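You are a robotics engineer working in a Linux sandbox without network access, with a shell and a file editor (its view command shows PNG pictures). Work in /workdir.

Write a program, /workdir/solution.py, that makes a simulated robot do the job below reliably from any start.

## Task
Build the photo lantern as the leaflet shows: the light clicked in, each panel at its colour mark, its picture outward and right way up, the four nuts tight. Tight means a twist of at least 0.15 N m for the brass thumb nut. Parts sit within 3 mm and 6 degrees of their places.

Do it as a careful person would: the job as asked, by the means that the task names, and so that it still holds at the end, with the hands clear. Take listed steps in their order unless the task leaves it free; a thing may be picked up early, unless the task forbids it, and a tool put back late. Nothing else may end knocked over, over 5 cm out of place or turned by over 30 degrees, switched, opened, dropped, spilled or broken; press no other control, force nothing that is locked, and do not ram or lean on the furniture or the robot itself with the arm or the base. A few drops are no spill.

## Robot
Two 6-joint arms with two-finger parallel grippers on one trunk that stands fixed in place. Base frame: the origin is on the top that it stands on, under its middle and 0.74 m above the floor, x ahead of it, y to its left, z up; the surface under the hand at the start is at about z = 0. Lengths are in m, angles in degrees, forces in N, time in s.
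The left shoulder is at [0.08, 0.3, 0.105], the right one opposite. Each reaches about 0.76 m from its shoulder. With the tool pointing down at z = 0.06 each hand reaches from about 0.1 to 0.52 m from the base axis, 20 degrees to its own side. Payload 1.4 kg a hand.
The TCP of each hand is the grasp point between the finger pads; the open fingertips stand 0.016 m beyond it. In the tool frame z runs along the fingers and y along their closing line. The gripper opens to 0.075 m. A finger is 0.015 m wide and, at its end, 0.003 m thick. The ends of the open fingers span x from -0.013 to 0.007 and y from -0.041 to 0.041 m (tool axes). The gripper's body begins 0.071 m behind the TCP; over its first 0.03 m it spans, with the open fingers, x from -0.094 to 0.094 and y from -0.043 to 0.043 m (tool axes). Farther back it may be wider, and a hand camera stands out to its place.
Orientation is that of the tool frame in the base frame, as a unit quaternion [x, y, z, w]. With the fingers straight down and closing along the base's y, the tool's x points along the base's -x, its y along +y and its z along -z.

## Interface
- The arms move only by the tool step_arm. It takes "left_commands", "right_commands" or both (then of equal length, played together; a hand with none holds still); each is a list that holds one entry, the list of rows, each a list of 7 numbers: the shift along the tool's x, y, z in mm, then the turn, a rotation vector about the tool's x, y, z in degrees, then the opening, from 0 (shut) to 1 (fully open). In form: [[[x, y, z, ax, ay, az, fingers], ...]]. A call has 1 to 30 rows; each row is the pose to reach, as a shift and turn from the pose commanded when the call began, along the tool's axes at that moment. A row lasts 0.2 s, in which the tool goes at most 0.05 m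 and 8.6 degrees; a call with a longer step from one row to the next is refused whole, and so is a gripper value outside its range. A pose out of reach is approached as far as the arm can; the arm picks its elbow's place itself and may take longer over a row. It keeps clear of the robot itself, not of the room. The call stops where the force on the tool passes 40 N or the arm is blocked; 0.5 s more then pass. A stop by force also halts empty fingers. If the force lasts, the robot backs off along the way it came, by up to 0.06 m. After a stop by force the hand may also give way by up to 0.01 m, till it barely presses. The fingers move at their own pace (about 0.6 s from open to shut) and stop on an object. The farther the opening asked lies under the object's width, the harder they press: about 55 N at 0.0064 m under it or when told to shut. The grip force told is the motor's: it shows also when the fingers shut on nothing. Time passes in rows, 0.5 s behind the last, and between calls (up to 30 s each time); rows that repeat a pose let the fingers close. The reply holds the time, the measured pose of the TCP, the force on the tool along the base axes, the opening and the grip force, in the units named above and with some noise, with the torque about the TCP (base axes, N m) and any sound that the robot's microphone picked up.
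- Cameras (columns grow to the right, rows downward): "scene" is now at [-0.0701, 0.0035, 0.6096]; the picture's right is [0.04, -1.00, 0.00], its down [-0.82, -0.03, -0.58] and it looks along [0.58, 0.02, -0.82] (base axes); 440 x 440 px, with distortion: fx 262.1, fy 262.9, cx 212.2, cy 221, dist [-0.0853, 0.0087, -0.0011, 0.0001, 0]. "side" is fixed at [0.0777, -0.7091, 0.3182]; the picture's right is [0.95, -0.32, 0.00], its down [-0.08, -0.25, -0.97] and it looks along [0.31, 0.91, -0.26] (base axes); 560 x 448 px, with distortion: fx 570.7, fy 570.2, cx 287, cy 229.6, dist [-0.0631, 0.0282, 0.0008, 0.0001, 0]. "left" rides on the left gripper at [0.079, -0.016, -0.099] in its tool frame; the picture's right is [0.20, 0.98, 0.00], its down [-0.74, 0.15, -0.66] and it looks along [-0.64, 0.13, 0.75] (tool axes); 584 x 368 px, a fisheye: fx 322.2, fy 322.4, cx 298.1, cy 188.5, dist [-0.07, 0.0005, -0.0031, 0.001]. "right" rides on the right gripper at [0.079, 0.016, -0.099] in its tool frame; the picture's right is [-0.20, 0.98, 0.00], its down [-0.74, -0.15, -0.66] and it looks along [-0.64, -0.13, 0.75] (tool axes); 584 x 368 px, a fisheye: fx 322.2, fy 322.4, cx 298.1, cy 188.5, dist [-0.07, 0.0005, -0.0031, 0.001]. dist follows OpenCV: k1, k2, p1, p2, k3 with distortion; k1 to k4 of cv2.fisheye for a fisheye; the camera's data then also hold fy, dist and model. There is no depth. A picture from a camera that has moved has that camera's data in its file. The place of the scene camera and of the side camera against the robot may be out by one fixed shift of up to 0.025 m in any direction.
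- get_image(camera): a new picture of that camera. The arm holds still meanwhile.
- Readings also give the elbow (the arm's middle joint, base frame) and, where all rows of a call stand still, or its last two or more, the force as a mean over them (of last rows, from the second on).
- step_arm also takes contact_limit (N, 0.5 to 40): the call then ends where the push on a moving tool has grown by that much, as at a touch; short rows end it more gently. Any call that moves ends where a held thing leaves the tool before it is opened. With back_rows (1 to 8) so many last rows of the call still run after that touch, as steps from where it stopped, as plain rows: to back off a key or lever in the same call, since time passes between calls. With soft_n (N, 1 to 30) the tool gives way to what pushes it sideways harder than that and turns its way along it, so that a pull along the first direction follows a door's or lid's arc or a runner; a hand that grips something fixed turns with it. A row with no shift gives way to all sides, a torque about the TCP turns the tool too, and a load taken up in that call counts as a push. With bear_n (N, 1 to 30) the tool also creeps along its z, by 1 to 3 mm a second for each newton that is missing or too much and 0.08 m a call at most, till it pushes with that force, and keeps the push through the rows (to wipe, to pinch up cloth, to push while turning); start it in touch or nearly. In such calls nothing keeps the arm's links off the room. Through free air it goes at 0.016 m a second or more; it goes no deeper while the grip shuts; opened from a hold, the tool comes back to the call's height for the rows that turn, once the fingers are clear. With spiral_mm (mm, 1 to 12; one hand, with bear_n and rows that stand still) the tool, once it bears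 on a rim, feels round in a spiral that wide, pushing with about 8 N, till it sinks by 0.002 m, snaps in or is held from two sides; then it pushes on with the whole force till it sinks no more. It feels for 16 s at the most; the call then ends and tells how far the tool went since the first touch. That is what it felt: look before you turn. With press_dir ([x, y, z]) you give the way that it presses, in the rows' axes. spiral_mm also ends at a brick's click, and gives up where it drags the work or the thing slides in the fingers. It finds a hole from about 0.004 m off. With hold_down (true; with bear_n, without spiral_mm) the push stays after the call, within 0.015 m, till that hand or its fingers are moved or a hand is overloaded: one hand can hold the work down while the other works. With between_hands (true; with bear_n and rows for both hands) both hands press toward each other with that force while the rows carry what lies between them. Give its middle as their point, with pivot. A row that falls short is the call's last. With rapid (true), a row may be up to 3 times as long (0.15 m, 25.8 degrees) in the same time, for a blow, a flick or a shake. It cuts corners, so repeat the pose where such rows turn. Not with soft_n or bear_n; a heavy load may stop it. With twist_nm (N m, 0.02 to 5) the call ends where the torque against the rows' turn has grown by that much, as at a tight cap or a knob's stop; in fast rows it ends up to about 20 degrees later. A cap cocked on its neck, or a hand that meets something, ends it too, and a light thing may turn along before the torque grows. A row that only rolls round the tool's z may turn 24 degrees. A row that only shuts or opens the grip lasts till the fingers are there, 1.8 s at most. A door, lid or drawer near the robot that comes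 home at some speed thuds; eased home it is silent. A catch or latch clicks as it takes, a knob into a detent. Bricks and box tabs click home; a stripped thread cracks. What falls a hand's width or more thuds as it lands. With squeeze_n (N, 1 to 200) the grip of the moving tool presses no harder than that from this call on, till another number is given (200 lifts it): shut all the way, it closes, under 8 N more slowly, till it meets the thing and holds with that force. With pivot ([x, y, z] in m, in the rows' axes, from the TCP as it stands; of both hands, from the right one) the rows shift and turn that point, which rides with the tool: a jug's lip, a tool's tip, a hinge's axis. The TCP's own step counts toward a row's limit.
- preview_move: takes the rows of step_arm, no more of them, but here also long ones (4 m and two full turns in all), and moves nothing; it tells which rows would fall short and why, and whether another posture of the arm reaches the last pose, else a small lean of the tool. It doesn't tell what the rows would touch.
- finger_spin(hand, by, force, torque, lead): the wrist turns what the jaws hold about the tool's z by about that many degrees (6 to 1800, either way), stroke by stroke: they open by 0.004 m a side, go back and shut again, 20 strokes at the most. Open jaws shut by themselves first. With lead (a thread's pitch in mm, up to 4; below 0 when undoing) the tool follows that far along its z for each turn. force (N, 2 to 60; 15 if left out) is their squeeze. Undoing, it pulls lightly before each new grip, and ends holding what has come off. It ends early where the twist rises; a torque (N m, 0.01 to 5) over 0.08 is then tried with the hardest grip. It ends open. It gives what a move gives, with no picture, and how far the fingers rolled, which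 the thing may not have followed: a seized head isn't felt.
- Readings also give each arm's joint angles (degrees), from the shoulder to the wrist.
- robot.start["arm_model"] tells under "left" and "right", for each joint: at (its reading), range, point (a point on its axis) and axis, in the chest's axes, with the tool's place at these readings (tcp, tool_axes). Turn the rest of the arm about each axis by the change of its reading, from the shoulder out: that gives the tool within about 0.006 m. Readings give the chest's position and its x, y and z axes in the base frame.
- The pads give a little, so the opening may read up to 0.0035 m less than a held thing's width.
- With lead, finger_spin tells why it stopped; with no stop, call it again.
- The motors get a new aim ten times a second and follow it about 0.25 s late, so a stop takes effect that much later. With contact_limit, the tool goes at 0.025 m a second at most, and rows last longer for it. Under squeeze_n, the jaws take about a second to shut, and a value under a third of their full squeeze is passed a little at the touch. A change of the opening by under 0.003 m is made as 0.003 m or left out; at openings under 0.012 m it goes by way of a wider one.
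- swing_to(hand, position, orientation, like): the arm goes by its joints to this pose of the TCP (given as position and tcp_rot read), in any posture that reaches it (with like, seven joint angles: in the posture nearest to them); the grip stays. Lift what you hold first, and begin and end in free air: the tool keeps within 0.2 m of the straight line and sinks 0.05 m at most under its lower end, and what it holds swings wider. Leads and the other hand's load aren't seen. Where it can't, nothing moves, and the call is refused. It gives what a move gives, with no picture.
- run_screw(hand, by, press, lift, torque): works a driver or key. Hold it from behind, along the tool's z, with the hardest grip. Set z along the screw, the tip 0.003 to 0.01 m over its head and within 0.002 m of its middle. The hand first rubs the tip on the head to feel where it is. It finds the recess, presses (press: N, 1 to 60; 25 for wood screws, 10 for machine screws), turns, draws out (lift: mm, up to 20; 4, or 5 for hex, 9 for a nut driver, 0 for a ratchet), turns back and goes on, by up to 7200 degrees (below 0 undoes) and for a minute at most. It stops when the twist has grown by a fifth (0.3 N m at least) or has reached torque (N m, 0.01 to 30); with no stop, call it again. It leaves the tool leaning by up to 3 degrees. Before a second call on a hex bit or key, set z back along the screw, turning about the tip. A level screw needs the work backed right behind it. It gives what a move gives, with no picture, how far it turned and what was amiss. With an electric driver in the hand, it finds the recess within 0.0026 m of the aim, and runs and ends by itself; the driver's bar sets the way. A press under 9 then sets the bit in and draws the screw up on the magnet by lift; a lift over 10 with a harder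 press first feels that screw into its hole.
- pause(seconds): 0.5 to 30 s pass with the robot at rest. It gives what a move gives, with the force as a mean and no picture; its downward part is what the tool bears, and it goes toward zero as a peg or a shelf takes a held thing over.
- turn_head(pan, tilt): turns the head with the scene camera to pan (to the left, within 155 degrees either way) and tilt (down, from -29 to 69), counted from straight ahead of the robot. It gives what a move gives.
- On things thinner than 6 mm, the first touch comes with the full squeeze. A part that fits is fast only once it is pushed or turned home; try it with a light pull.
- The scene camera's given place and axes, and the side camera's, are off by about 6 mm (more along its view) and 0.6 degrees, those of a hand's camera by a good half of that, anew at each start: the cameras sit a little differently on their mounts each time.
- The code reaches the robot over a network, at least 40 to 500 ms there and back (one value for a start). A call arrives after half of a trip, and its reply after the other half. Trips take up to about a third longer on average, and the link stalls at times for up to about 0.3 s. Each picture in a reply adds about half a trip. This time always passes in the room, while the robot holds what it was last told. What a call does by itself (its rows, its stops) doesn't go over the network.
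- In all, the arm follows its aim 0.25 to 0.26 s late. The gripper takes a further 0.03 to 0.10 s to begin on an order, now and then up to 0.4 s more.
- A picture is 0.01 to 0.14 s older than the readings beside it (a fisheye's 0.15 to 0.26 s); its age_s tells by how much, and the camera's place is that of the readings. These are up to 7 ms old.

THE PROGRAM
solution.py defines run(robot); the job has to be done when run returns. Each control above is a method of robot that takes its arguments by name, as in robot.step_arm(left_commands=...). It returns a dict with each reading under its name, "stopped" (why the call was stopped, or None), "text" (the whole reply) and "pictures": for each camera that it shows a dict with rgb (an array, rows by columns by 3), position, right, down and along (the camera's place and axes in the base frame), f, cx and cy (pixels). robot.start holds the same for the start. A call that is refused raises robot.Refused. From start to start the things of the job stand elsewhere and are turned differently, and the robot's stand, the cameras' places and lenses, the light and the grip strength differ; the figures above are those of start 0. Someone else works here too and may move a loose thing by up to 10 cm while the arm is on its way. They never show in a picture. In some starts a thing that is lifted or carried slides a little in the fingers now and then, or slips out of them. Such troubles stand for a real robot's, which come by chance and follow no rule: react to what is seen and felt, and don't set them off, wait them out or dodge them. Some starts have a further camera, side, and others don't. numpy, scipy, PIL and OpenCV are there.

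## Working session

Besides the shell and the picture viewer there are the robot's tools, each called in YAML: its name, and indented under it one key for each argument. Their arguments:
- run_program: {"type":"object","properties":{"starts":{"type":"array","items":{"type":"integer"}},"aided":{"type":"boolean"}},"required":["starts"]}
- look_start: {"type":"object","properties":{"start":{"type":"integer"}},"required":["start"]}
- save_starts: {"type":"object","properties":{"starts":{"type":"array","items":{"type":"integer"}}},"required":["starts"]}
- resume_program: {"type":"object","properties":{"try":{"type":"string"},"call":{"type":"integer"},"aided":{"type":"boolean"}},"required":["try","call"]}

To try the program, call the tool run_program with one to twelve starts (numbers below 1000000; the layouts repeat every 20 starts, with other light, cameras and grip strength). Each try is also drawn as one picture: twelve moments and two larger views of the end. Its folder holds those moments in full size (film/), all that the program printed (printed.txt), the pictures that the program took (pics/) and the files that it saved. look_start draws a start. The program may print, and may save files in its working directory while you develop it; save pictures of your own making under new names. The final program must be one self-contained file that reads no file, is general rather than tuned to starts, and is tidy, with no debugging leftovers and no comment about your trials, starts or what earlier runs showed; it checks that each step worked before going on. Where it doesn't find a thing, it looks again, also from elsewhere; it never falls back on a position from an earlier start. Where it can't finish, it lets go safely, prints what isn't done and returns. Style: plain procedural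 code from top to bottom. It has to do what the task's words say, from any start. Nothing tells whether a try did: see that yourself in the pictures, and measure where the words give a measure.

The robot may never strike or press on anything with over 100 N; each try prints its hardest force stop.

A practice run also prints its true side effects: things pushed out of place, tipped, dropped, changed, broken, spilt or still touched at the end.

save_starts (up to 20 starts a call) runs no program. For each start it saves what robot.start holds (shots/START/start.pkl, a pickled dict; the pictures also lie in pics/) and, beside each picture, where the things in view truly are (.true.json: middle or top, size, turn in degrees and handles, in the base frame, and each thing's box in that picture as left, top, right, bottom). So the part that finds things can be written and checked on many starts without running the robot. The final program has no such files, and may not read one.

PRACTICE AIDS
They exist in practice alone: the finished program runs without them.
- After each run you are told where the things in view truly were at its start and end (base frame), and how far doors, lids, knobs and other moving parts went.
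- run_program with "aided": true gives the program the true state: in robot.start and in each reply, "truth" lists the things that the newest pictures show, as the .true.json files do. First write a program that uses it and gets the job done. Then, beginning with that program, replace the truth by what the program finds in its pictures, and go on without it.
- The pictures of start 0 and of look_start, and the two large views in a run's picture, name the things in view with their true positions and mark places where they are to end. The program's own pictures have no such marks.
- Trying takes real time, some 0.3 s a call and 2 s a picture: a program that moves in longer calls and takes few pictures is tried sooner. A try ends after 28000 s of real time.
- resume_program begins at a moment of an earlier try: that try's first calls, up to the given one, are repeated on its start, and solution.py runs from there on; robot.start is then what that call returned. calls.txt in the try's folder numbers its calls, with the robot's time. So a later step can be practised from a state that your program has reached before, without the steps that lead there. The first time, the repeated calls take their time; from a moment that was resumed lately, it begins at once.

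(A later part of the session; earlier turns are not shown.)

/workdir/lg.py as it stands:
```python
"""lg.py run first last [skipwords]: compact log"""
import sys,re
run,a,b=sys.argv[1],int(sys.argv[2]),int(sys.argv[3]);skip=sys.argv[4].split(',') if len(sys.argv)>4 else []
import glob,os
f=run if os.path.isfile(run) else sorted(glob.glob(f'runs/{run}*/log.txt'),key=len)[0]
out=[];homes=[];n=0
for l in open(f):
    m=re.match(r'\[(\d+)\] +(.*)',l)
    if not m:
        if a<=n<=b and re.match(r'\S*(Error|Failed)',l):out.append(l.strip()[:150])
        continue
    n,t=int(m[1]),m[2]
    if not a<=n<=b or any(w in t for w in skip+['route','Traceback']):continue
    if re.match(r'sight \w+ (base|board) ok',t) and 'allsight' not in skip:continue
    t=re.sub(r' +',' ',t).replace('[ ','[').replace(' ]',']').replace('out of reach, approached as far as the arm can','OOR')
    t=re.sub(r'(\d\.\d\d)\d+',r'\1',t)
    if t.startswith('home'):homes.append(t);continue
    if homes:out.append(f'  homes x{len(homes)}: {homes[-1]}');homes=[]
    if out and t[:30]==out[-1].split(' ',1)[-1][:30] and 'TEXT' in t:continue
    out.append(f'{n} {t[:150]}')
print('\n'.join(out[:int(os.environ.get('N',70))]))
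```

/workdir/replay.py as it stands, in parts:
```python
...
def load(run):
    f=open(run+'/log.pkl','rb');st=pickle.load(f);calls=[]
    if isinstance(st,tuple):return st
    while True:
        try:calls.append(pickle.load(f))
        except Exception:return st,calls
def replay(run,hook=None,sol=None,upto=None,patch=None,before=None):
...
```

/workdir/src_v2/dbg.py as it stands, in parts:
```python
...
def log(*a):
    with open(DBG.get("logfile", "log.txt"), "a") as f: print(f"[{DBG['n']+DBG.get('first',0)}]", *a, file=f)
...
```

run_program:
  starts: [1,2,3,5,6,7,8,9,10,13,16,18]
  aided: true

```text
start 1: the program ran to its end; ended at 1669 s after 725 calls; force stops 0; side effects: none; picture: runs/019_start1/film.png
truly, at the start (base frame, m): lantern post middle [0.407, 0.18, 0.056], turned -90.0 degrees; red lantern panel middle [0.375, -0.23, 0.054], turned -90.0 degrees; lantern post middle [0.345, 0.18, 0.056], turned -90.0 degrees; yellow lantern panel middle [0.309, -0.122, 0.054], turned -90.0 degrees; lantern post middle [0.407, 0.25, 0.056], turned -90.0 degrees; green lantern panel middle [0.309, -0.23, 0.054], turned -90.0 degrees; lantern post middle [0.345, 0.25, 0.056], turned -90.0 degrees; blue lantern panel middle [0.375, -0.122, 0.054], turned -90.0 degrees; lantern roof middle [0.239, 0.308, 0.028], turned -66.0 degrees; lantern puck light middle [0.393, -0.022, 0.023], turned -101.0 degrees; brass thumb nut middle [0.232, -0.075, 0.019], turned 100.0 degrees; brass thumb nut middle [0.209, -0.173, 0.019], turned 111.0 degrees; brass thumb nut middle [0.129, -0.197, 0.009], turned 71.0 degrees; brass thumb nut middle [0.217, -0.254, 0.019], turned -90.0 degrees; lantern base middle [0.283, 0.03, 0.068], turned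 -90.0 degrees; lantern kit board middle [0.305, 0.03, 0.013], turned -90.0 degrees
truly, at the end (base frame, m): lantern post middle [0.238, 0.076, 0.067], turned -90.0 degrees; red lantern panel middle [0.237, 0.031, 0.069], turned -90.0 degrees; lantern post middle [0.328, 0.075, 0.067], turned -90.0 degrees; yellow lantern panel middle [0.283, -0.015, 0.069], turned -1.0 degrees; lantern post middle [0.238, -0.014, 0.067], turned 179.0 degrees; green lantern panel middle [0.328, 0.031, 0.069], turned 90.0 degrees; lantern post middle [0.328, -0.016, 0.067], turned 179.0 degrees; blue lantern panel middle [0.283, 0.076, 0.069], turned 180.0 degrees; lantern roof middle [0.283, 0.03, 0.131], turned 180.0 degrees; lantern puck light middle [0.283, 0.03, 0.038], turned -78.0 degrees; brass thumb nut middle [0.328, -0.015, 0.126], turned 39.0 degrees; brass thumb nut middle [0.328, 0.075, 0.126], turned 141.0 degrees; brass thumb nut middle [0.129, -0.197, 0.009], turned 71.0 degrees; brass thumb nut middle [0.238, 0.075, 0.126], turned -33.0 degrees; lantern base middle [0.283, 0.03, 0.068], turned -90.0 degrees; lantern kit board middle [0.305, 0.03, 0.013], turned -90.0 degrees
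ENDED Failed('no way was found to hold the nut 3')

start 2: the program ran to its end; ended at 1451 s after 742 calls; force stops 0; side effects: none; picture: runs/019_start2/film.png
truly, at the start (base frame, m): lantern post middle [0.457, 0.23, 0.056], turned -90.0 degrees; red lantern panel middle [0.425, -0.18, 0.054], turned -90.0 degrees; lantern post middle [0.395, 0.23, 0.056], turned -90.0 degrees; yellow lantern panel middle [0.359, -0.072, 0.054], turned -90.0 degrees; lantern post middle [0.457, 0.3, 0.056], turned -90.0 degrees; green lantern panel middle [0.359, -0.18, 0.054], turned -90.0 degrees; lantern post middle [0.395, 0.3, 0.056], turned -90.0 degrees; blue lantern panel middle [0.425, -0.072, 0.054], turned -90.0 degrees; lantern roof middle [0.251, 0.352, 0.028], turned 65.0 degrees; lantern puck light middle [0.436, 0.077, 0.023], turned -170.0 degrees; brass thumb nut middle [0.272, -0.008, 0.019], turned -105.0 degrees; brass thumb nut middle [0.228, -0.11, 0.019], turned 38.0 degrees; brass thumb nut middle [0.178, -0.151, 0.009], turned -3.0 degrees; brass thumb nut middle [0.267, -0.204, 0.019], turned -90.0 degrees; lantern base middle [0.333, 0.08, 0.068], turned -90.0 degrees; lantern kit board middle [0.355, 0.08, 0.013], turned -90.0 degrees
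truly, at the end (base frame, m): lantern post middle [0.289, 0.125, 0.067], turned -90.0 degrees; red lantern panel middle [0.289, 0.081, 0.069], turned -90.0 degrees; lantern post middle [0.379, 0.125, 0.067], turned -90.0 degrees; yellow lantern panel middle [0.333, 0.035, 0.069], turned 0.0 degrees; lantern post middle [0.288, 0.035, 0.067], turned 180.0 degrees; green lantern panel middle [0.379, 0.08, 0.069], turned 89.0 degrees; lantern post middle [0.378, 0.034, 0.067], turned -91.0 degrees; blue lantern panel middle [0.334, 0.126, 0.069], turned 179.0 degrees; lantern roof middle [0.333, 0.08, 0.131], turned 0.0 degrees; lantern puck light middle [0.333, 0.08, 0.038], turned 160.0 degrees; brass thumb nut middle [0.378, 0.035, 0.126], turned -152.0 degrees; brass thumb nut middle [0.288, 0.125, 0.126], turned 7.0 degrees; brass thumb nut middle [0.288, 0.035, 0.126], turned 3.0 degrees; brass thumb nut middle [0.378, 0.125, 0.126], turned -119.0 degrees; lantern base middle [0.333, 0.08, 0.068], turned -90.0 degrees; orange club t-shirt middle [0.315, -0.534, 0.033], its own corners (two of the hem, then the upper outer ends) [[0.249, -0.537, 0.002], [0.306, -0.539, 0.001], [0.343, -0.633, 0.001], [0.258, -0.456, 0.006]], the middle of its top edge [0.397, -0.54, 0.002], 20% lying open

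start 3: the program ran to its end; ended at 1613 s after 787 calls; force stops 0; side effects: none; picture: runs/019_start3/film.png
truly, at the start (base frame, m): lantern post middle [0.407, 0.18, 0.056], turned -90.0 degrees; red lantern panel middle [0.375, -0.23, 0.054], turned -90.0 degrees; lantern post middle [0.345, 0.18, 0.056], turned -90.0 degrees; yellow lantern panel middle [0.309, -0.122, 0.054], turned -90.0 degrees; lantern post middle [0.407, 0.25, 0.056], turned -90.0 degrees; green lantern panel middle [0.309, -0.23, 0.054], turned -90.0 degrees; lantern post middle [0.345, 0.25, 0.056], turned -90.0 degrees; blue lantern panel middle [0.375, -0.122, 0.054], turned -90.0 degrees; lantern roof middle [0.207, 0.263, 0.028], turned -124.0 degrees; lantern puck light middle [0.41, 0.069, 0.023], turned -14.0 degrees; brass thumb nut middle [0.144, -0.063, 0.009], turned 151.0 degrees; brass thumb nut middle [0.236, -0.096, 0.019], turned -47.0 degrees; brass thumb nut middle [0.157, -0.208, 0.009], turned -19.0 degrees; brass thumb nut middle [0.217, -0.254, 0.019], turned -90.0 degrees; photo lantern leaflet middle [0.564, -0.048, 0.133], turned -91.0 degrees; lantern base middle [0.283, 0.03, 0.068], turned -90.0 degrees
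truly, at the end (base frame, m): lantern post middle [0.238, 0.076, 0.067], turned 180.0 degrees; red lantern panel middle [0.237, 0.031, 0.069], turned -90.0 degrees; lantern post middle [0.328, 0.075, 0.067], turned -91.0 degrees; yellow lantern panel middle [0.282, -0.016, 0.069], turned 0.0 degrees; lantern post middle [0.237, -0.015, 0.067], turned 180.0 degrees; green lantern panel middle [0.327, 0.029, 0.069], turned 90.0 degrees; lantern post middle [0.327, -0.016, 0.067], turned -180.0 degrees; blue lantern panel middle [0.282, 0.075, 0.069], turned 179.0 degrees; lantern roof middle [0.282, 0.031, 0.131], turned 180.0 degrees; lantern puck light middle [0.283, 0.03, 0.038], turned -81.0 degrees; brass thumb nut middle [0.238, 0.075, 0.126], turned 121.0 degrees; brass thumb nut middle [0.328, -0.015, 0.126], turned -39.0 degrees; brass thumb nut middle [0.157, -0.208, 0.009], turned -19.0 degrees; brass thumb nut middle [0.328, 0.075, 0.126], turned -44.0 degrees; lantern base middle [0.283, 0.03, 0.068], turned -90.0 degrees; lantern kit board middle [0.305, 0.03, 0.013], turned -90.0 degrees
ENDED Failed('no way was found to hold the nut 3')

start 5: the program ran to its end; ended at 1127 s after 521 calls; force stops 0; side effects: lp panel3 is still touched; picture: runs/019_start5/film.png
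truly, at the start (base frame, m): lantern post middle [0.407, 0.18, 0.056], turned -90.0 degrees; red lantern panel middle [0.375, -0.23, 0.054], turned -90.0 degrees; lantern post middle [0.345, 0.18, 0.056], turned -90.0 degrees; yellow lantern panel middle [0.309, -0.122, 0.054], turned -90.0 degrees; lantern post middle [0.407, 0.25, 0.056], turned -90.0 degrees; green lantern panel middle [0.309, -0.23, 0.054], turned -90.0 degrees; lantern post middle [0.345, 0.25, 0.056], turned -90.0 degrees; blue lantern panel middle [0.375, -0.122, 0.054], turned -90.0 degrees; lantern roof middle [0.196, 0.325, 0.028], turned 110.0 degrees; lantern puck light middle [0.421, -0.014, 0.023], turned 124.0 degrees; brass thumb nut middle [0.217, -0.092, 0.019], turned -90.0 degrees; brass thumb nut middle [0.138, -0.119, 0.009], turned 81.0 degrees; brass thumb nut middle [0.155, -0.178, 0.011], turned -99.0 degrees; brass thumb nut middle [0.232, -0.251, 0.019], turned 46.0 degrees; lantern base middle [0.283, 0.03, 0.068], turned -90.0 degrees; lantern kit board middle [0.305, 0.03, 0.013], turned -90.0 degrees
truly, at the end (base frame, m): lantern post middle [0.239, 0.075, 0.068], turned 178.0 degrees; red lantern panel middle [0.374, -0.23, 0.054], turned -90.0 degrees; lantern post middle [0.328, 0.075, 0.071], turned -74.0 degrees; yellow lantern panel middle [0.308, -0.122, 0.054], turned -90.0 degrees; lantern post middle [0.238, -0.015, 0.075], turned -180.0 degrees; green lantern panel middle [0.308, -0.23, 0.054], turned -90.0 degrees; lantern post middle [0.329, -0.015, 0.075], turned 180.0 degrees; blue lantern panel middle [0.281, 0.078, 0.17], turned -178.0 degrees; lantern roof middle [0.196, 0.325, 0.028], turned 110.0 degrees; lantern puck light middle [0.284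, 0.028, 0.042], turned 156.0 degrees; brass thumb nut middle [0.217, -0.092, 0.019], turned -90.0 degrees; brass thumb nut middle [0.138, -0.119, 0.009], turned 81.0 degrees; brass thumb nut middle [0.155, -0.178, 0.011], turned -99.0 degrees; brass thumb nut middle [0.232, -0.251, 0.019], turned 46.0 degrees; lantern base middle [0.284, 0.03, 0.072], turned -90.0 degrees; lantern kit board middle [0.305, 0.03, 0.013], turned -90.0 degrees
ENDED Failed("the blue panel didn't go into its slots")

start 6: the program ran to its end; ended at 1085 s after 371 calls; force stops 0; side effects: none; picture: runs/019_start6/film.png
truly, at the start (base frame, m): lantern post middle [0.457, 0.13, 0.056], turned -90.0 degrees; red lantern panel middle [0.425, -0.28, 0.054], turned -90.0 degrees; lantern post middle [0.395, 0.13, 0.056], turned -90.0 degrees; yellow lantern panel middle [0.359, -0.172, 0.054], turned -90.0 degrees; lantern post middle [0.457, 0.2, 0.056], turned -90.0 degrees; green lantern panel middle [0.359, -0.28, 0.054], turned -90.0 degrees; lantern post middle [0.395, 0.2, 0.056], turned -90.0 degrees; blue lantern panel middle [0.425, -0.172, 0.054], turned -90.0 degrees; lantern roof middle [0.265, 0.25, 0.028], turned 100.0 degrees; lantern puck light middle [0.461, -0.085, 0.023], turned 128.0 degrees; brass thumb nut middle [0.172, -0.154, 0.009], turned 88.0 degrees; brass thumb nut middle [0.267, -0.196, 0.019], turned -90.0 degrees; brass thumb nut middle [0.267, -0.25, 0.019], turned -90.0 degrees; brass thumb nut middle [0.247, -0.357, 0.011], turned -8.0 degrees; lantern kit board middle [0.355, -0.02, 0.013], turned -90.0 degrees; lantern base middle [0.333, -0.02, 0.068], turned -90.0 degrees
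truly, at the end (base frame, m): lantern post middle [0.457, 0.13, 0.056], turned -90.0 degrees; red lantern panel middle [0.425, -0.28, 0.054], turned -90.0 degrees; lantern post middle [0.395, 0.13, 0.056], turned -90.0 degrees; yellow lantern panel middle [0.359, -0.172, 0.054], turned -90.0 degrees; lantern post middle [0.457, 0.2, 0.056], turned -90.0 degrees; green lantern panel middle [0.359, -0.28, 0.054], turned -90.0 degrees; lantern post middle [0.395, 0.2, 0.056], turned -90.0 degrees; blue lantern panel middle [0.425, -0.172, 0.054], turned -90.0 degrees; lantern roof middle [0.265, 0.25, 0.028], turned 100.0 degrees; lantern puck light middle [0.333, -0.02, 0.038], turned 125.0 degrees; brass thumb nut middle [0.172, -0.154, 0.009], turned 88.0 degrees; brass thumb nut middle [0.267, -0.196, 0.019], turned -90.0 degrees; brass thumb nut middle [0.267, -0.25, 0.019], turned -90.0 degrees; brass thumb nut middle [0.247, -0.357, 0.011], turned -8.0 degrees; lantern base middle [0.333, -0.02, 0.068], turned -90.0 degrees; lantern kit board middle [0.355, -0.02, 0.013], turned -90.0 degrees
ENDED Failed("the light wasn't found")

start 7: the program ran to its end; ended at 2002 s after 931 calls; force stops 0; side effects: none; picture: runs/019_start7/film.png
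truly, at the start (base frame, m): lantern post middle [0.457, 0.18, 0.056], turned -90.0 degrees; red lantern panel middle [0.425, -0.23, 0.054], turned -90.0 degrees; lantern post middle [0.395, 0.18, 0.056], turned -90.0 degrees; yellow lantern panel middle [0.359, -0.122, 0.054], turned -90.0 degrees; lantern post middle [0.457, 0.25, 0.056], turned -90.0 degrees; green lantern panel middle [0.359, -0.23, 0.054], turned -90.0 degrees; lantern post middle [0.395, 0.25, 0.056], turned -90.0 degrees; blue lantern panel middle [0.425, -0.122, 0.054], turned -90.0 degrees; lantern roof middle [0.288, 0.296, 0.028], turned -131.0 degrees; lantern puck light middle [0.452, -0.028, 0.023], turned 108.0 degrees; brass thumb nut middle [0.199, -0.07, 0.011], turned -83.0 degrees; brass thumb nut middle [0.241, -0.167, 0.019], turned 37.0 degrees; brass thumb nut middle [0.227, -0.212, 0.019], turned -168.0 degrees; brass thumb nut middle [0.284, -0.269, 0.019], turned -48.0 degrees; photo lantern leaflet middle [0.612, 0.103, 0.133], turned -88.0 degrees; lantern base middle [0.333, 0.03, 0.068], turned -90.0 degrees
truly, at the end (base frame, m): lantern post middle [0.288, 0.076, 0.067], turned -90.0 degrees; red lantern panel middle [0.288, 0.031, 0.069], turned -90.0 degrees; lantern post middle [0.378, 0.075, 0.067], turned -91.0 degrees; yellow lantern panel middle [0.332, -0.015, 0.069], turned 0.0 degrees; lantern post middle [0.288, -0.015, 0.067], turned 179.0 degrees; green lantern panel middle [0.377, 0.031, 0.069], turned 90.0 degrees; lantern post middle [0.378, -0.015, 0.067], turned -90.0 degrees; blue lantern panel middle [0.333, 0.076, 0.069], turned 180.0 degrees; lantern roof middle [0.334, 0.031, 0.131], turned -90.0 degrees; lantern puck light middle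 [0.333, 0.03, 0.038], turned 128.0 degrees; brass thumb nut middle [0.288, 0.075, 0.126], turned -94.0 degrees; brass thumb nut middle [0.378, 0.075, 0.126], turned -17.0 degrees; brass thumb nut middle [0.378, -0.015, 0.126], turned -147.0 degrees; brass thumb nut middle [0.247, 0.096, 0.02], turned -154.0 degrees; lantern base middle [0.333, 0.03, 0.068], turned -90.0 degrees; lantern kit board middle [0.355, 0.03, 0.013], turned -90.0 degrees
ENDED Failed('no way was found to hold the nut 3')

start 8: the program ran to its end; ended at 716 s after 431 calls; force stops 0; side effects: none; picture: runs/019_start8/film.png
truly, at the start (base frame, m): lantern post middle [0.457, 0.23, 0.056], turned -90.0 degrees; red lantern panel middle [0.425, -0.18, 0.054], turned -90.0 degrees; lantern post middle [0.395, 0.23, 0.056], turned -90.0 degrees; yellow lantern panel middle [0.359, -0.072, 0.054], turned -90.0 degrees; lantern post middle [0.457, 0.3, 0.056], turned -90.0 degrees; green lantern panel middle [0.359, -0.18, 0.054], turned -90.0 degrees; lantern post middle [0.395, 0.3, 0.056], turned -90.0 degrees; blue lantern panel middle [0.425, -0.072, 0.054], turned -90.0 degrees; lantern roof middle [0.245, 0.322, 0.028], turned -153.0 degrees; lantern puck light middle [0.467, 0.037, 0.023], turned 25.0 degrees; brass thumb nut middle [0.204, -0.02, 0.011], turned -98.0 degrees; brass thumb nut middle [0.174, -0.085, 0.009], turned 48.0 degrees; brass thumb nut middle [0.204, -0.148, 0.011], turned -98.0 degrees; brass thumb nut middle [0.277, -0.192, 0.019], turned 149.0 degrees; lantern base middle [0.333, 0.08, 0.068], turned -90.0 degrees; lantern kit board middle [0.355, 0.08, 0.013], turned -90.0 degrees
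truly, at the end (base frame, m): lantern post middle [0.287, 0.126, 0.068], turned -90.0 degrees; red lantern panel middle [0.287, 0.081, 0.069], turned -90.0 degrees; lantern post middle [0.378, 0.126, 0.068], turned -90.0 degrees; yellow lantern panel middle [0.333, 0.035, 0.069], turned 0.0 degrees; lantern post middle [0.287, 0.035, 0.068], turned 180.0 degrees; green lantern panel middle [0.377, 0.081, 0.069], turned 90.0 degrees; lantern post middle [0.377, 0.035, 0.068], turned -90.0 degrees; blue lantern panel middle [0.333, 0.126, 0.069], turned 180.0 degrees; lantern roof middle [0.245, 0.322, 0.028], turned -153.0 degrees; lantern puck light middle [0.333, 0.08, 0.038], turned 39.0 degrees; brass thumb nut middle [0.204, -0.02, 0.011], turned -98.0 degrees; brass thumb nut middle [0.174, -0.085, 0.009], turned 48.0 degrees; brass thumb nut middle [0.204, -0.148, 0.011], turned -98.0 degrees; brass thumb nut middle [0.277, -0.192, 0.019], turned 149.0 degrees; lantern base middle [0.333, 0.08, 0.068], turned -90.0 degrees; lantern kit board middle [0.355, 0.08, 0.013], turned -90.0 degrees
ENDED Failed('the left arm found no free way')

start 9: the program ran to its end; ended at 635 s after 376 calls; force stops 0; side effects: none; picture: runs/019_start9/film.png
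truly, at the start (base frame, m): lantern post middle [0.457, 0.23, 0.056], turned -90.0 degrees; red lantern panel middle [0.425, -0.18, 0.054], turned -90.0 degrees; lantern post middle [0.395, 0.23, 0.056], turned -90.0 degrees; yellow lantern panel middle [0.359, -0.072, 0.054], turned -90.0 degrees; lantern post middle [0.457, 0.3, 0.056], turned -90.0 degrees; green lantern panel middle [0.359, -0.18, 0.054], turned -90.0 degrees; lantern post middle [0.395, 0.3, 0.056], turned -90.0 degrees; blue lantern panel middle [0.425, -0.072, 0.054], turned -90.0 degrees; lantern roof middle [0.26, 0.321, 0.028], turned 94.0 degrees; lantern puck light middle [0.468, 0.12, 0.023], turned -115.0 degrees; brass thumb nut middle [0.247, -0.049, 0.019], turned -25.0 degrees; brass thumb nut middle [0.267, -0.096, 0.019], turned -90.0 degrees; brass thumb nut middle [0.225, -0.141, 0.019], turned 82.0 degrees; brass thumb nut middle [0.178, -0.156, 0.009], turned 82.0 degrees; lantern base middle [0.333, 0.08, 0.068], turned -90.0 degrees; lantern kit board middle [0.355, 0.08, 0.013], turned -90.0 degrees
truly, at the end (base frame, m): lantern post middle [0.288, 0.126, 0.068], turned -90.0 degrees; red lantern panel middle [0.289, 0.081, 0.069], turned -90.0 degrees; lantern post middle [0.378, 0.126, 0.068], turned -90.0 degrees; yellow lantern panel middle [0.334, 0.035, 0.069], turned 0.0 degrees; lantern post middle [0.288, 0.035, 0.068], turned 179.0 degrees; green lantern panel middle [0.378, 0.081, 0.069], turned 90.0 degrees; lantern post middle [0.378, 0.035, 0.068], turned -90.0 degrees; blue lantern panel middle [0.334, 0.126, 0.069], turned 180.0 degrees; lantern roof middle [0.26, 0.321, 0.028], turned 94.0 degrees; lantern puck light middle [0.333, 0.08, 0.038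], turned -152.0 degrees; brass thumb nut middle [0.247, -0.049, 0.019], turned -25.0 degrees; brass thumb nut middle [0.267, -0.096, 0.019], turned -90.0 degrees; brass thumb nut middle [0.225, -0.141, 0.019], turned 82.0 degrees; brass thumb nut middle [0.178, -0.156, 0.009], turned 82.0 degrees; lantern base middle [0.333, 0.08, 0.068], turned -90.0 degrees; lantern kit board middle [0.355, 0.08, 0.013], turned -90.0 degrees
ENDED Failed('the left arm found no free way')

start 10: the program ran to its end; ended at 1506 s after 750 calls; force stops 0; side effects: none; picture: runs/019_start10/film.png
truly, at the start (base frame, m): lantern post middle [0.457, 0.13, 0.056], turned -90.0 degrees; red lantern panel middle [0.425, -0.28, 0.054], turned -90.0 degrees; lantern post middle [0.395, 0.13, 0.056], turned -90.0 degrees; yellow lantern panel middle [0.359, -0.172, 0.054], turned -90.0 degrees; lantern post middle [0.457, 0.2, 0.056], turned -90.0 degrees; green lantern panel middle [0.359, -0.28, 0.054], turned -90.0 degrees; lantern post middle [0.395, 0.2, 0.056], turned -90.0 degrees; blue lantern panel middle [0.425, -0.172, 0.054], turned -90.0 degrees; lantern roof middle [0.237, 0.175, 0.028], turned 68.0 degrees; lantern puck light middle [0.441, 0.003, 0.023], turned -108.0 degrees; brass thumb nut middle [0.288, -0.115, 0.019], turned 150.0 degrees; brass thumb nut middle [0.181, -0.185, 0.009], turned -62.0 degrees; brass thumb nut middle [0.236, -0.213, 0.019], turned -28.0 degrees; brass thumb nut middle [0.255, -0.297, 0.019], turned -80.0 degrees; lantern kit board middle [0.355, -0.02, 0.013], turned -90.0 degrees; lantern base middle [0.333, -0.02, 0.068], turned -90.0 degrees
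truly, at the end (base frame, m): lantern post middle [0.288, 0.026, 0.067], turned 180.0 degrees; red lantern panel middle [0.287, -0.019, 0.069], turned -90.0 degrees; lantern post middle [0.378, 0.025, 0.067], turned -90.0 degrees; yellow lantern panel middle [0.332, -0.066, 0.069], turned -1.0 degrees; lantern post middle [0.287, -0.065, 0.067], turned 180.0 degrees; green lantern panel middle [0.377, -0.021, 0.069], turned 90.0 degrees; lantern post middle [0.378, -0.065, 0.067], turned 180.0 degrees; blue lantern panel middle [0.332, 0.026, 0.069], turned 180.0 degrees; lantern roof middle [0.333, -0.02, 0.131], turned 0.0 degrees; lantern puck light middle [0.333, -0.02, 0.038], turned -130.0 degrees; brass thumb nut middle [0.288, 0.025, 0.126], turned 92.0 degrees; brass thumb nut middle [0.288, -0.065, 0.126], turned -48.0 degrees; brass thumb nut middle [0.378, 0.025, 0.126], turned -79.0 degrees; brass thumb nut middle [0.378, -0.065, 0.126], turned -31.0 degrees; lantern base middle [0.333, -0.02, 0.068], turned -90.0 degrees; lantern kit board middle [0.355, -0.02, 0.013], turned -90.0 degrees

start 13: the program ran to its end; ended at 380 s after 168 calls; force stops 0; side effects: none; picture: runs/019_start13/film.png
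truly, at the start (base frame, m): lantern post middle [0.407, 0.18, 0.056], turned -90.0 degrees; red lantern panel middle [0.375, -0.23, 0.054], turned -90.0 degrees; lantern post middle [0.345, 0.18, 0.056], turned -90.0 degrees; yellow lantern panel middle [0.309, -0.122, 0.054], turned -90.0 degrees; lantern post middle [0.407, 0.25, 0.056], turned -90.0 degrees; green lantern panel middle [0.309, -0.23, 0.054], turned -90.0 degrees; lantern post middle [0.345, 0.25, 0.056], turned -90.0 degrees; blue lantern panel middle [0.375, -0.122, 0.054], turned -90.0 degrees; lantern roof middle [0.21, 0.194, 0.028], turned -45.0 degrees; lantern puck light middle [0.406, 0.108, 0.023], turned 177.0 degrees; brass thumb nut middle [0.153, -0.101, 0.009], turned -103.0 degrees; brass thumb nut middle [0.217, -0.146, 0.019], turned -90.0 degrees; brass thumb nut middle [0.232, -0.196, 0.019], turned 81.0 degrees; brass thumb nut middle [0.217, -0.254, 0.019], turned -90.0 degrees; photo lantern leaflet middle [0.569, -0.077, 0.133], turned -88.0 degrees; lantern base middle [0.283, 0.03, 0.068], turned -90.0 degrees
truly, at the end (base frame, m): lantern post middle [0.351, 0.122, 0.02], turned 89.0 degrees; red lantern panel middle [0.379, -0.23, 0.054], turned -90.0 degrees; lantern post middle [0.328, 0.074, 0.068], turned -90.0 degrees; yellow lantern panel middle [0.313, -0.122, 0.054], turned -90.0 degrees; lantern post middle [0.238, -0.015, 0.068], turned -179.0 degrees; green lantern panel middle [0.313, -0.23, 0.054], turned -90.0 degrees; lantern post middle [0.328, -0.016, 0.068], turned 180.0 degrees; blue lantern panel middle [0.379, -0.122, 0.054], turned -90.0 degrees; lantern roof middle [0.21, 0.194, 0.028], turned -45.0 degrees; lantern puck light middle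 [0.283, 0.029, 0.038], turned 118.0 degrees; brass thumb nut middle [0.153, -0.101, 0.009], turned -103.0 degrees; brass thumb nut middle [0.217, -0.146, 0.019], turned -90.0 degrees; brass thumb nut middle [0.232, -0.196, 0.019], turned 81.0 degrees; brass thumb nut middle [0.217, -0.254, 0.019], turned -90.0 degrees; lantern base middle [0.283, 0.029, 0.068], turned -90.0 degrees; lantern kit board middle [0.305, 0.03, 0.013], turned -90.0 degrees
ENDED Failed('the post 3 left the fingers')

start 16: the program ran to its end; ended at 2052 s after 800 calls; force stops 0; side effects: none; picture: runs/019_start16/film.png
truly, at the start (base frame, m): lantern post middle [0.457, 0.13, 0.056], turned -90.0 degrees; red lantern panel middle [0.425, -0.28, 0.054], turned -90.0 degrees; lantern post middle [0.395, 0.13, 0.056], turned -90.0 degrees; yellow lantern panel middle [0.359, -0.172, 0.054], turned -90.0 degrees; lantern post middle [0.457, 0.2, 0.056], turned -90.0 degrees; green lantern panel middle [0.359, -0.28, 0.054], turned -90.0 degrees; lantern post middle [0.395, 0.2, 0.056], turned -90.0 degrees; blue lantern panel middle [0.425, -0.172, 0.054], turned -90.0 degrees; lantern roof middle [0.223, 0.125, 0.028], turned 90.0 degrees; lantern puck light middle [0.452, -0.087, 0.023], turned -112.0 degrees; brass thumb nut middle [0.198, -0.179, 0.011], turned 81.0 degrees; brass thumb nut middle [0.267, -0.196, 0.019], turned -90.0 degrees; brass thumb nut middle [0.178, -0.238, 0.009], turned -96.0 degrees; brass thumb nut middle [0.241, -0.324, 0.019], turned -15.0 degrees; lantern kit board middle [0.355, -0.02, 0.013], turned -90.0 degrees; lantern base middle [0.333, -0.02, 0.068], turned -90.0 degrees
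truly, at the end (base frame, m): lantern post middle [0.288, 0.026, 0.067], turned 179.0 degrees; red lantern panel middle [0.287, -0.019, 0.069], turned -90.0 degrees; lantern post middle [0.378, 0.025, 0.067], turned -90.0 degrees; yellow lantern panel middle [0.332, -0.066, 0.069], turned -1.0 degrees; lantern post middle [0.287, -0.065, 0.067], turned 180.0 degrees; green lantern panel middle [0.377, -0.021, 0.069], turned 90.0 degrees; lantern post middle [0.377, -0.065, 0.067], turned -180.0 degrees; blue lantern panel middle [0.332, 0.025, 0.069], turned 179.0 degrees; lantern roof middle [0.332, -0.021, 0.131], turned 90.0 degrees; lantern puck light middle [0.333, -0.02, 0.038], turned -151.0 degrees; brass thumb nut middle [0.378, -0.065, 0.126], turned 46.0 degrees; brass thumb nut middle [0.378, 0.025, 0.126], turned -92.0 degrees; brass thumb nut middle [0.288, 0.025, 0.126], turned -42.0 degrees; brass thumb nut middle [0.288, -0.065, 0.126], turned 59.0 degrees; lantern base middle [0.333, -0.02, 0.068], turned -90.0 degrees; lantern kit board middle [0.355, -0.02, 0.013], turned -90.0 degrees

start 18: the program ran to its end; ended at 1690 s after 825 calls; force stops 0; side effects: none; picture: runs/019_start18/film.png
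truly, at the start (base frame, m): lantern post middle [0.457, 0.13, 0.056], turned -90.0 degrees; red lantern panel middle [0.425, -0.28, 0.054], turned -90.0 degrees; lantern post middle [0.395, 0.13, 0.056], turned -90.0 degrees; yellow lantern panel middle [0.359, -0.172, 0.054], turned -90.0 degrees; lantern post middle [0.457, 0.2, 0.056], turned -90.0 degrees; green lantern panel middle [0.359, -0.28, 0.054], turned -90.0 degrees; lantern post middle [0.395, 0.2, 0.056], turned -90.0 degrees; blue lantern panel middle [0.425, -0.172, 0.054], turned -90.0 degrees; lantern roof middle [0.276, 0.281, 0.028], turned -95.0 degrees; lantern puck light middle [0.45, -0.093, 0.023], turned 86.0 degrees; brass thumb nut middle [0.209, -0.116, 0.01], turned -134.0 degrees; brass thumb nut middle [0.204, -0.205, 0.009], turned -25.0 degrees; brass thumb nut middle [0.267, -0.25, 0.019], turned -90.0 degrees; brass thumb nut middle [0.267, -0.304, 0.019], turned -90.0 degrees; lantern kit board middle [0.355, -0.02, 0.013], turned -90.0 degrees; lantern base middle [0.333, -0.02, 0.068], turned -90.0 degrees
truly, at the end (base frame, m): lantern post middle [0.289, 0.026, 0.067], turned 179.0 degrees; red lantern panel middle [0.289, -0.019, 0.069], turned -90.0 degrees; lantern post middle [0.379, 0.025, 0.067], turned -90.0 degrees; yellow lantern panel middle [0.334, -0.065, 0.069], turned -1.0 degrees; lantern post middle [0.288, -0.065, 0.067], turned 180.0 degrees; green lantern panel middle [0.379, -0.019, 0.069], turned 90.0 degrees; lantern post middle [0.378, -0.066, 0.067], turned 179.0 degrees; blue lantern panel middle [0.334, 0.026, 0.069], turned 179.0 degrees; lantern roof middle [0.334, -0.02, 0.131], turned 180.0 degrees; lantern puck light middle [0.333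, -0.02, 0.038], turned 47.0 degrees; brass thumb nut middle [0.288, -0.064, 0.126], turned -52.0 degrees; brass thumb nut middle [0.288, 0.026, 0.126], turned 6.0 degrees; brass thumb nut middle [0.378, 0.025, 0.126], turned -69.0 degrees; brass thumb nut middle [0.378, -0.065, 0.126], turned -45.0 degrees; lantern base middle [0.333, -0.02, 0.068], turned -90.0 degrees; lantern kit board middle [0.355, -0.02, 0.013], turned -90.0 degrees
```

```bash
cd /workdir; cat > sm.sh <<'E'
#!/bin/bash
# sm.sh NNN : troubles of each try of a batch
for d in $(ls -d runs/$1_* | sort -V); do echo "== ${d#runs/} $(grep CHECKP $d/log.txt | tail -1 | awk '{print $3,$1,$5,$7,$8}') $(grep -c FINISHED $d/log.txt)"; grep -E "FAILED|LOST|heard: (th|cr)|MOVED" $d/log.txt | sed -E "s/ +/ /g; s/TEXT //; s/; the commanded.*//; s/stopped in row//g" | cut -c1-${W:-100} | awk '{k=$0; sub(/^\[[0-9]+\]/,"",k); if(k!=p)print; p=k}' | head -${N:-9}; done
E
chmod +x sm.sh; ./sm.sh 019
```

```text
== 019_start1 nut2t [693] 1536.2 126 19:24 1
[192] MOVED post 3 [ 0.38 0.44 -0.2 1.22 -0.46 0.82]
[206] MOVED panel 0 [-0.25 0.37 2.28 -3.62 0.69 -0.6 ]
[217] MOVED panel 0 [ 0.13 3.79 -16.98 2.43 0.03 -0.03]
[244] MOVED panel 0 [ 0.09 -0.12 -10.23 -0.2 -0.25 -0.03]
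[702] FAILED the left arm was stopped: out of reach
[718] FAILED no way was found to hold the nut 3
== 019_start2 nut3t [740] 1440.8 130 19:23 1
== 019_start3 nut2t [716] 1444.2 145 19:21 1
[252] MOVED panel 0 [-0.06 -0.01 -3.43 -0.03 -0.08 0.06]
[256] MOVED panel 0 [ 0.64 -0.03 -1.64 -0.11 -1.59 0.15]
[283] MOVED panel 2 [ 0.08 -1.39 -0.81 0.54 -0.03 -0.14]
[561] FAILED the nut 1 wasn't gripped
[737] FAILED the nut 3 wasn't gripped
[787] FAILED no way was found to hold the nut 3
== 019_start5 post3 [216] 417.1 39 18:57 1
[266] MOVED panel 0 [-0.17 -0.01 -5.39 -0.07 -0.2 0.22]
[270] MOVED panel 0 [ 0.84 -0.03 -1.33 -0.2 -1.99 0.26]
[270] FAILED the panel 0 doesn't sit in its place
[281] MOVED panel 0 [ 0.01 -3.64 3.29 -6.36 0.28 0.08]
[362] FAILED the blue panel didn't go into its slots
[435] FAILED the panel 0 stuck on its way down
[521] FAILED the blue panel didn't go into its slots
== 019_start6 kit [24] 49.4 5 18:47 1
[74] FAILED the left arm was stopped:  3 (left hand): the arm was blocked (hand on something outside
[170] FAILED the light wasn't found
== 019_start7 nut2t [907] 1897.0 149 19:34 1
[193] MOVED post 3 [ 1.09 -0.26 -18.28 -0.25 -2.49 -0.14]
[731] FAILED the nut 2 didn't go in
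[758] MOVED nut 2 [ 0.46 -0.35 5.76 2.24 -1.72 -0.01]
[762] FAILED the nut 2 doesn't sit in its place
[831] ['heard: thud']
[834] MOVED nut 2 [ 5.99 0.16 -1.62 -0.24 -8.89 0. ]
[913] FAILED no way was found to hold the nut 3
== 019_start8 panel3 [431] 715.4 64 19:06 1
[338] FAILED the panel 1 wasn't gripped
[431] FAILED the left arm found no free way
== 019_start9 panel3 [376] 634.0 68 19:03 1
[376] FAILED the left arm found no free way
== 019_start10 nut3t [748] 1497.8 140 19:25 1
[416] FAILED the nut 0 wasn't where it had been
== 019_start13 post0 [157] 351.9 36 18:56 1
[168] FAILED the left arm was stopped:  4 (left hand): the held thing left the tool
[168] LOST post 3
== 019_start16 nut3t [798] 2037.9 170 19:31 1
[46] FAILED the light wasn't gripped
[388] MOVED panel 3 [-1.19 0.57 -0.74 -0.01 2.12 -0.08]
[523] FAILED the right arm was stopped: out of reach
== 019_start18 nut3t [823] 1681.0 173 19:29 1
[664] FAILED the nut 3 wasn't gripped
[672] FAILED the nut 3 wasn't where it had been
```

```bash
cd /workdir; sed -i 's/ \$(grep -c FINISHED \$d\/log.txt)/ $(grep -c "] FINISHED" $d\/log.txt)/' sm.sh; N=60 python3 lg.py 019_start5 216 300 retake,watch,CHECKP,survey,scene,"sight rl post" | cut -c1-130; cat > tru.py <<'E'
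"""tru.py run word first last: the true poses of things in the replies"""
import sys,replay,glob,numpy as np
st,calls=replay.load(sorted(glob.glob('runs/'+sys.argv[1]+'*'),key=len)[0]);last=None
off=int(sys.argv[5]) if len(sys.argv)>5 else 0
for i in range(int(sys.argv[3])-1-off,min(int(sys.argv[4])-off,len(calls))):
    t=[(o['name'].split()[-1][:4] if 'panel' not in o['name'] else o['name'][:3],*[round(x*1000) for x in o['centre']],int(o.get('yaw',0)),o.get('tilt')) for o in calls[i][2].get('truth',[]) if any(w in o['name'] for w in sys.argv[2].split(','))]
    if t and t!=last:print(i+1+off,str(t).replace("'","").replace(',',''));last=t
E
python3 tru.py 019_start5 blue,base 240 300
```

```text
216 sight lr post 3 ok 0.83 134 z2=0.5 [0.2 0. -0.1 0.1 0. -0.]
216 sight lr post 3 ok 0.84 135 z2=0.6 [0.1 0. -0. 0.1 0.1 -0.]
216 PLACED post 3 0.83 [0.01 -0.17 0.13 0.06 -0.05 -0.05]
216 grip panel 0 1.0 right fingers [0. 0.47 -0.88] [-0. 5.29 77.38]
220 sight r panel 0 ok 1.00 41 z2=1.0 [0. -0.7 0.1 0. 2.3 0.2]
224 sight r panel 0 ok 0.96 45 z2=1.1 [-0.3 0.4 -0.1 -0.1 0.2 -0.2]
224 arrived [-1.28 -1.93 2.18 0.16 -0.16 -0.5]
229 sight r panel 0 ok 0.97 39 z2=2.9 [0.7 -0.2 0.3 -0. -0. 0.]
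229 arrived [-1.99 0.66 -0.42 0.1 -0.02 0.06]
230 held at [-3.37 0.15 7.71] gap 2.2 [0. -0.13 -0.26]
231 stand 1.0 [-30. -125. 10. 0. 0. 167.1]
234 sight r panel 0 ok 0.81 34 z2=0.5 [0.1 -0.5 -0.4 -0.5 0.1 -0.1]
234 sight r panel 0 ok 0.81 35 z2=0.8 [-0.1 -2.5 -0.5 -1.7 0.4 0.3]
236 touch down [-0.29 0.16 -0.3 0.15 -0.11 0.12] [-0.7 -0.3 3.1]
240 held at [-2.64 0.12 8.64] gap 1.9 [0. 0.37 -0.18]
244 sight rl panel 0 ok 0.91 53 z2=1.3 [0.2 1.9 0. -0.1 -0.1 -0.1]
244 sight rl panel 0 ok 0.91 53 z2=0.7 [0.3 2.2 0.1 -0.2 -0. -0.1]
  homes x1: home 0 [-0.96 -0.33 -0.91 -0.33] z 5.8
248 sight rl panel 0 ok 0.93 55 z2=0.3 [0. -0.1 -0. -0.1 0.1 -0.]
  homes x3: home 3 [0.12 0.64 0.03 0.64] z 3.5
251 depth [-0.9 -0.15 -5.82] [0.6 -0.8 -0.6]
252 pushed [-2.2 1.73 0.78 0.23 0.11 0.1] [-0.4 -0.5 0.1]
253 second 0 9.75 [-1.1 -0.7 -9.8 -0.34 -0.07 0.22] [-1. -0.8 1.]
255 sight rl panel 0 ok 0.93 53 z2=0.3 [0. -0.2 0. 0.3 -0. 0.1]
255 sight rl panel 0 ok 0.93 53 z2=0.1 [0. -0.3 0. 0.3 -0. 0.1]
256 lower 45.64 [0.53 -0.75 44.54 0.08 -0.19 0.08] [0.6 -0.1 -0.1] 0
257 lower 12.53 [-0.52 0.04 12.38 0.19 -0.17 0.15] [-0.7 0.2 -0.4] 0
258 lower 0 [-1.07 0.27 -0.83 0.06 -0.24 0.25] [0.3 -1. 1.2] 0
263 PLACED panel 0 None [0.23 0.26 -0.01 -0.01 0. -0.]
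266 sight l panel 0 ok 0.64 16 z2=5.4 [-1.2 -0.1 -2.1 -0. -0.5 0.2]
266 sight l panel 0 ok 1.00 13 z2=0.5 [-0.2 -0. -5.4 -0.1 -0.2 0.2]
266 MOVED panel 0 [-0.17 -0.01 -5.39 -0.07 -0.2 0.22]
266 sight l panel 0 ok 1.00 13 z2=0.0 [-0. -0. -0. -0. -0. 0.]
266 PLACED panel 0 1.0 [-0.18 0.15 -5.4 0.18 -0.07 0.26]
270 sight r panel 0 ok 0.50 13 z2=1.3 [-0.1 -0. -1.6 -0.1 -0.1 0.2]
270 sight r panel 0 ok 1.00 26 z2=3.8 [0.8 -0. -1.3 -0.2 -2. 0.3]
270 MOVED panel 0 [0.84 -0.03 -1.33 -0.2 -1.99 0.26]
270 sight r panel 0 ok 1.00 27 z2=0.1 [0.1 -0. -0.1 0. -0.1 0.1]
270 PLACED panel 0 1.0 [0.12 2.04 -1.06 2.1 -0.16 0.33]
270 FAILED the panel 0 doesn't sit in its place
270 grip panel 0 0.64 left fingers [0.18 0.04 -0.98] [-0. 3.27 78.74]
273 sight l panel 0 ok 0.85 17 z2=1.5 [-0.9 1.3 -0.2 -0. 0.2 -0.1]
273 sight l panel 0 ok 0.81 22 z2=0.2 [-0.9 1.8 -0.1 0. 0.2 -0.]
277 sight l panel 0 ok 0.58 14 z2=0.3 [0.2 0. 0. 0. 0.1 0.2]
277 sight l panel 0 BAD 0.77 10 z2=0.8 [1.3 0. 0. 0. 2.1 0.]
277 arrived [-1.16 -0.04 -1.14 -0.08 0.24 0.17]
278 held at [-0.68 -0.57 8.16] gap 2.2 [0. -0.23 -0.15]
279 stand 1.0 [-30. 125. 10. 0. 0. 82.52]
281 sight l board BAD 0.19 10 z2=0.2 [-0.1 0. -0.1 -0. 0. 0.]
281 sight l base BAD 0.07 6 z2=0.4 [-0.2 -0.2 -0. 0. 0. -0.]
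281 sight l panel 0 BAD 0.40 17 z2=6.0 [-0.2 -2.9 1.2 -0.3 0.1 0.5]
281 sight l panel 0 ok 0.57 24 z2=1.5 [0. -3.6 3.3 -6.4 0.3 0.1]
281 MOVED panel 0 [0.01 -3.64 3.29 -6.36 0.28 0.08]
281 sight l panel 0 ok 0.57 24 z2=0.0 [0. 0.1 0.2 -0. 0. 0.1]
283 touch down [37.88 -70.93 18.17 -14.52 -5.81 4.26] [3.3 -7.3 14.2]
287 held at [-5.45 -0.48 2.14] gap 2.2 [0. -0.08 -0.28]
293 sight l base BAD 0.16 3 z2=0.0 [0.1 0. -0.1 0. 0. 0.]
293 sight r base BAD 0.29 9 z2=0.2 [0.1 -0.1 0. 0. 0. -0.]
293 sight lr post 2 BAD 0.45 74 z2=4.0 [0.6 0.8 -0.1 -0.1 0.1 -0.8]
293 sight r post 3 BAD 0.25 15 z2=4.8 [0. 1.3 0. -0.2 0. -0.4]
240 [(blu 253 -97 54 -103 0) (base 283 29 68 -90 0)]
241 [(blu 255 -99 81 -103 1) (base 283 29 68 -90 0)]
242 [(blu 280 75 176 -180 1) (base 283 29 68 -90 0)]
245 [(blu 281 73 166 -180 4) (base 283 29 68 -90 0)]
246 [(blu 281 75 166 -180 5) (base 283 29 68 -90 0)]
249 [(blu 281 75 164 -180 5) (base 283 29 68 -90 0)]
250 [(blu 280 74 164 -180 4) (base 283 29 68 -90 0)]
251 [(blu 281 75 154 -180 4) (base 283 29 68 -90 0)]
252 [(blu 278 76 156 -180 4) (base 283 29 68 -90 0)]
253 [(blu 282 74 147 -180 0) (base 283 30 68 -90 0)]
256 [(blu 283 74 114 -180 0) (base 283 30 68 -90 0)]
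257 [(blu 282 75 82 -180 0) (base 283 30 68 -90 0)]
258 [(blu 282 75 69 -180 0) (base 283 30 68 -90 0)]
278 [(blu 282 74 69 180 2) (base 283 29 68 -90 0)]
279 [(blu 284 74 94 180 2) (base 283 30 68 -90 0)]
280 [(blu 279 95 100 178 15) (base 279 44 84 -92 15)]
282 [(blu 282 90 78 177 15) (base 282 44 82 -92 15)]
283 [(blu 282 88 71 177 16) (base 282 45 82 -92 15)]
284 [(blu 282 88 71 177 15) (base 282 44 82 -92 15)]
285 [(blu 282 88 70 178 15) (base 282 43 81 -92 14)]
286 [(blu 283 86 70 178 13) (base 282 41 79 -92 12)]
287 [(blu 283 87 71 176 15) (base 282 43 81 -92 15)]
288 [(blu 283 91 88 176 14) (base 282 42 81 -92 14)]
289 [(blu 277 91 165 -180 10) (base 284 32 74 -92 4)]
294 [(blu 285 89 159 -180 6) (base 284 32 74 -91 4)]
295 [(blu 279 83 163 180 5) (base 284 32 74 -91 4)]
299 [(blu 279 81 159 180 5) (base 283 31 72 -91 4)]
300 [(blu 279 78 160 180 4) (base 283 31 72 -91 4)]
```

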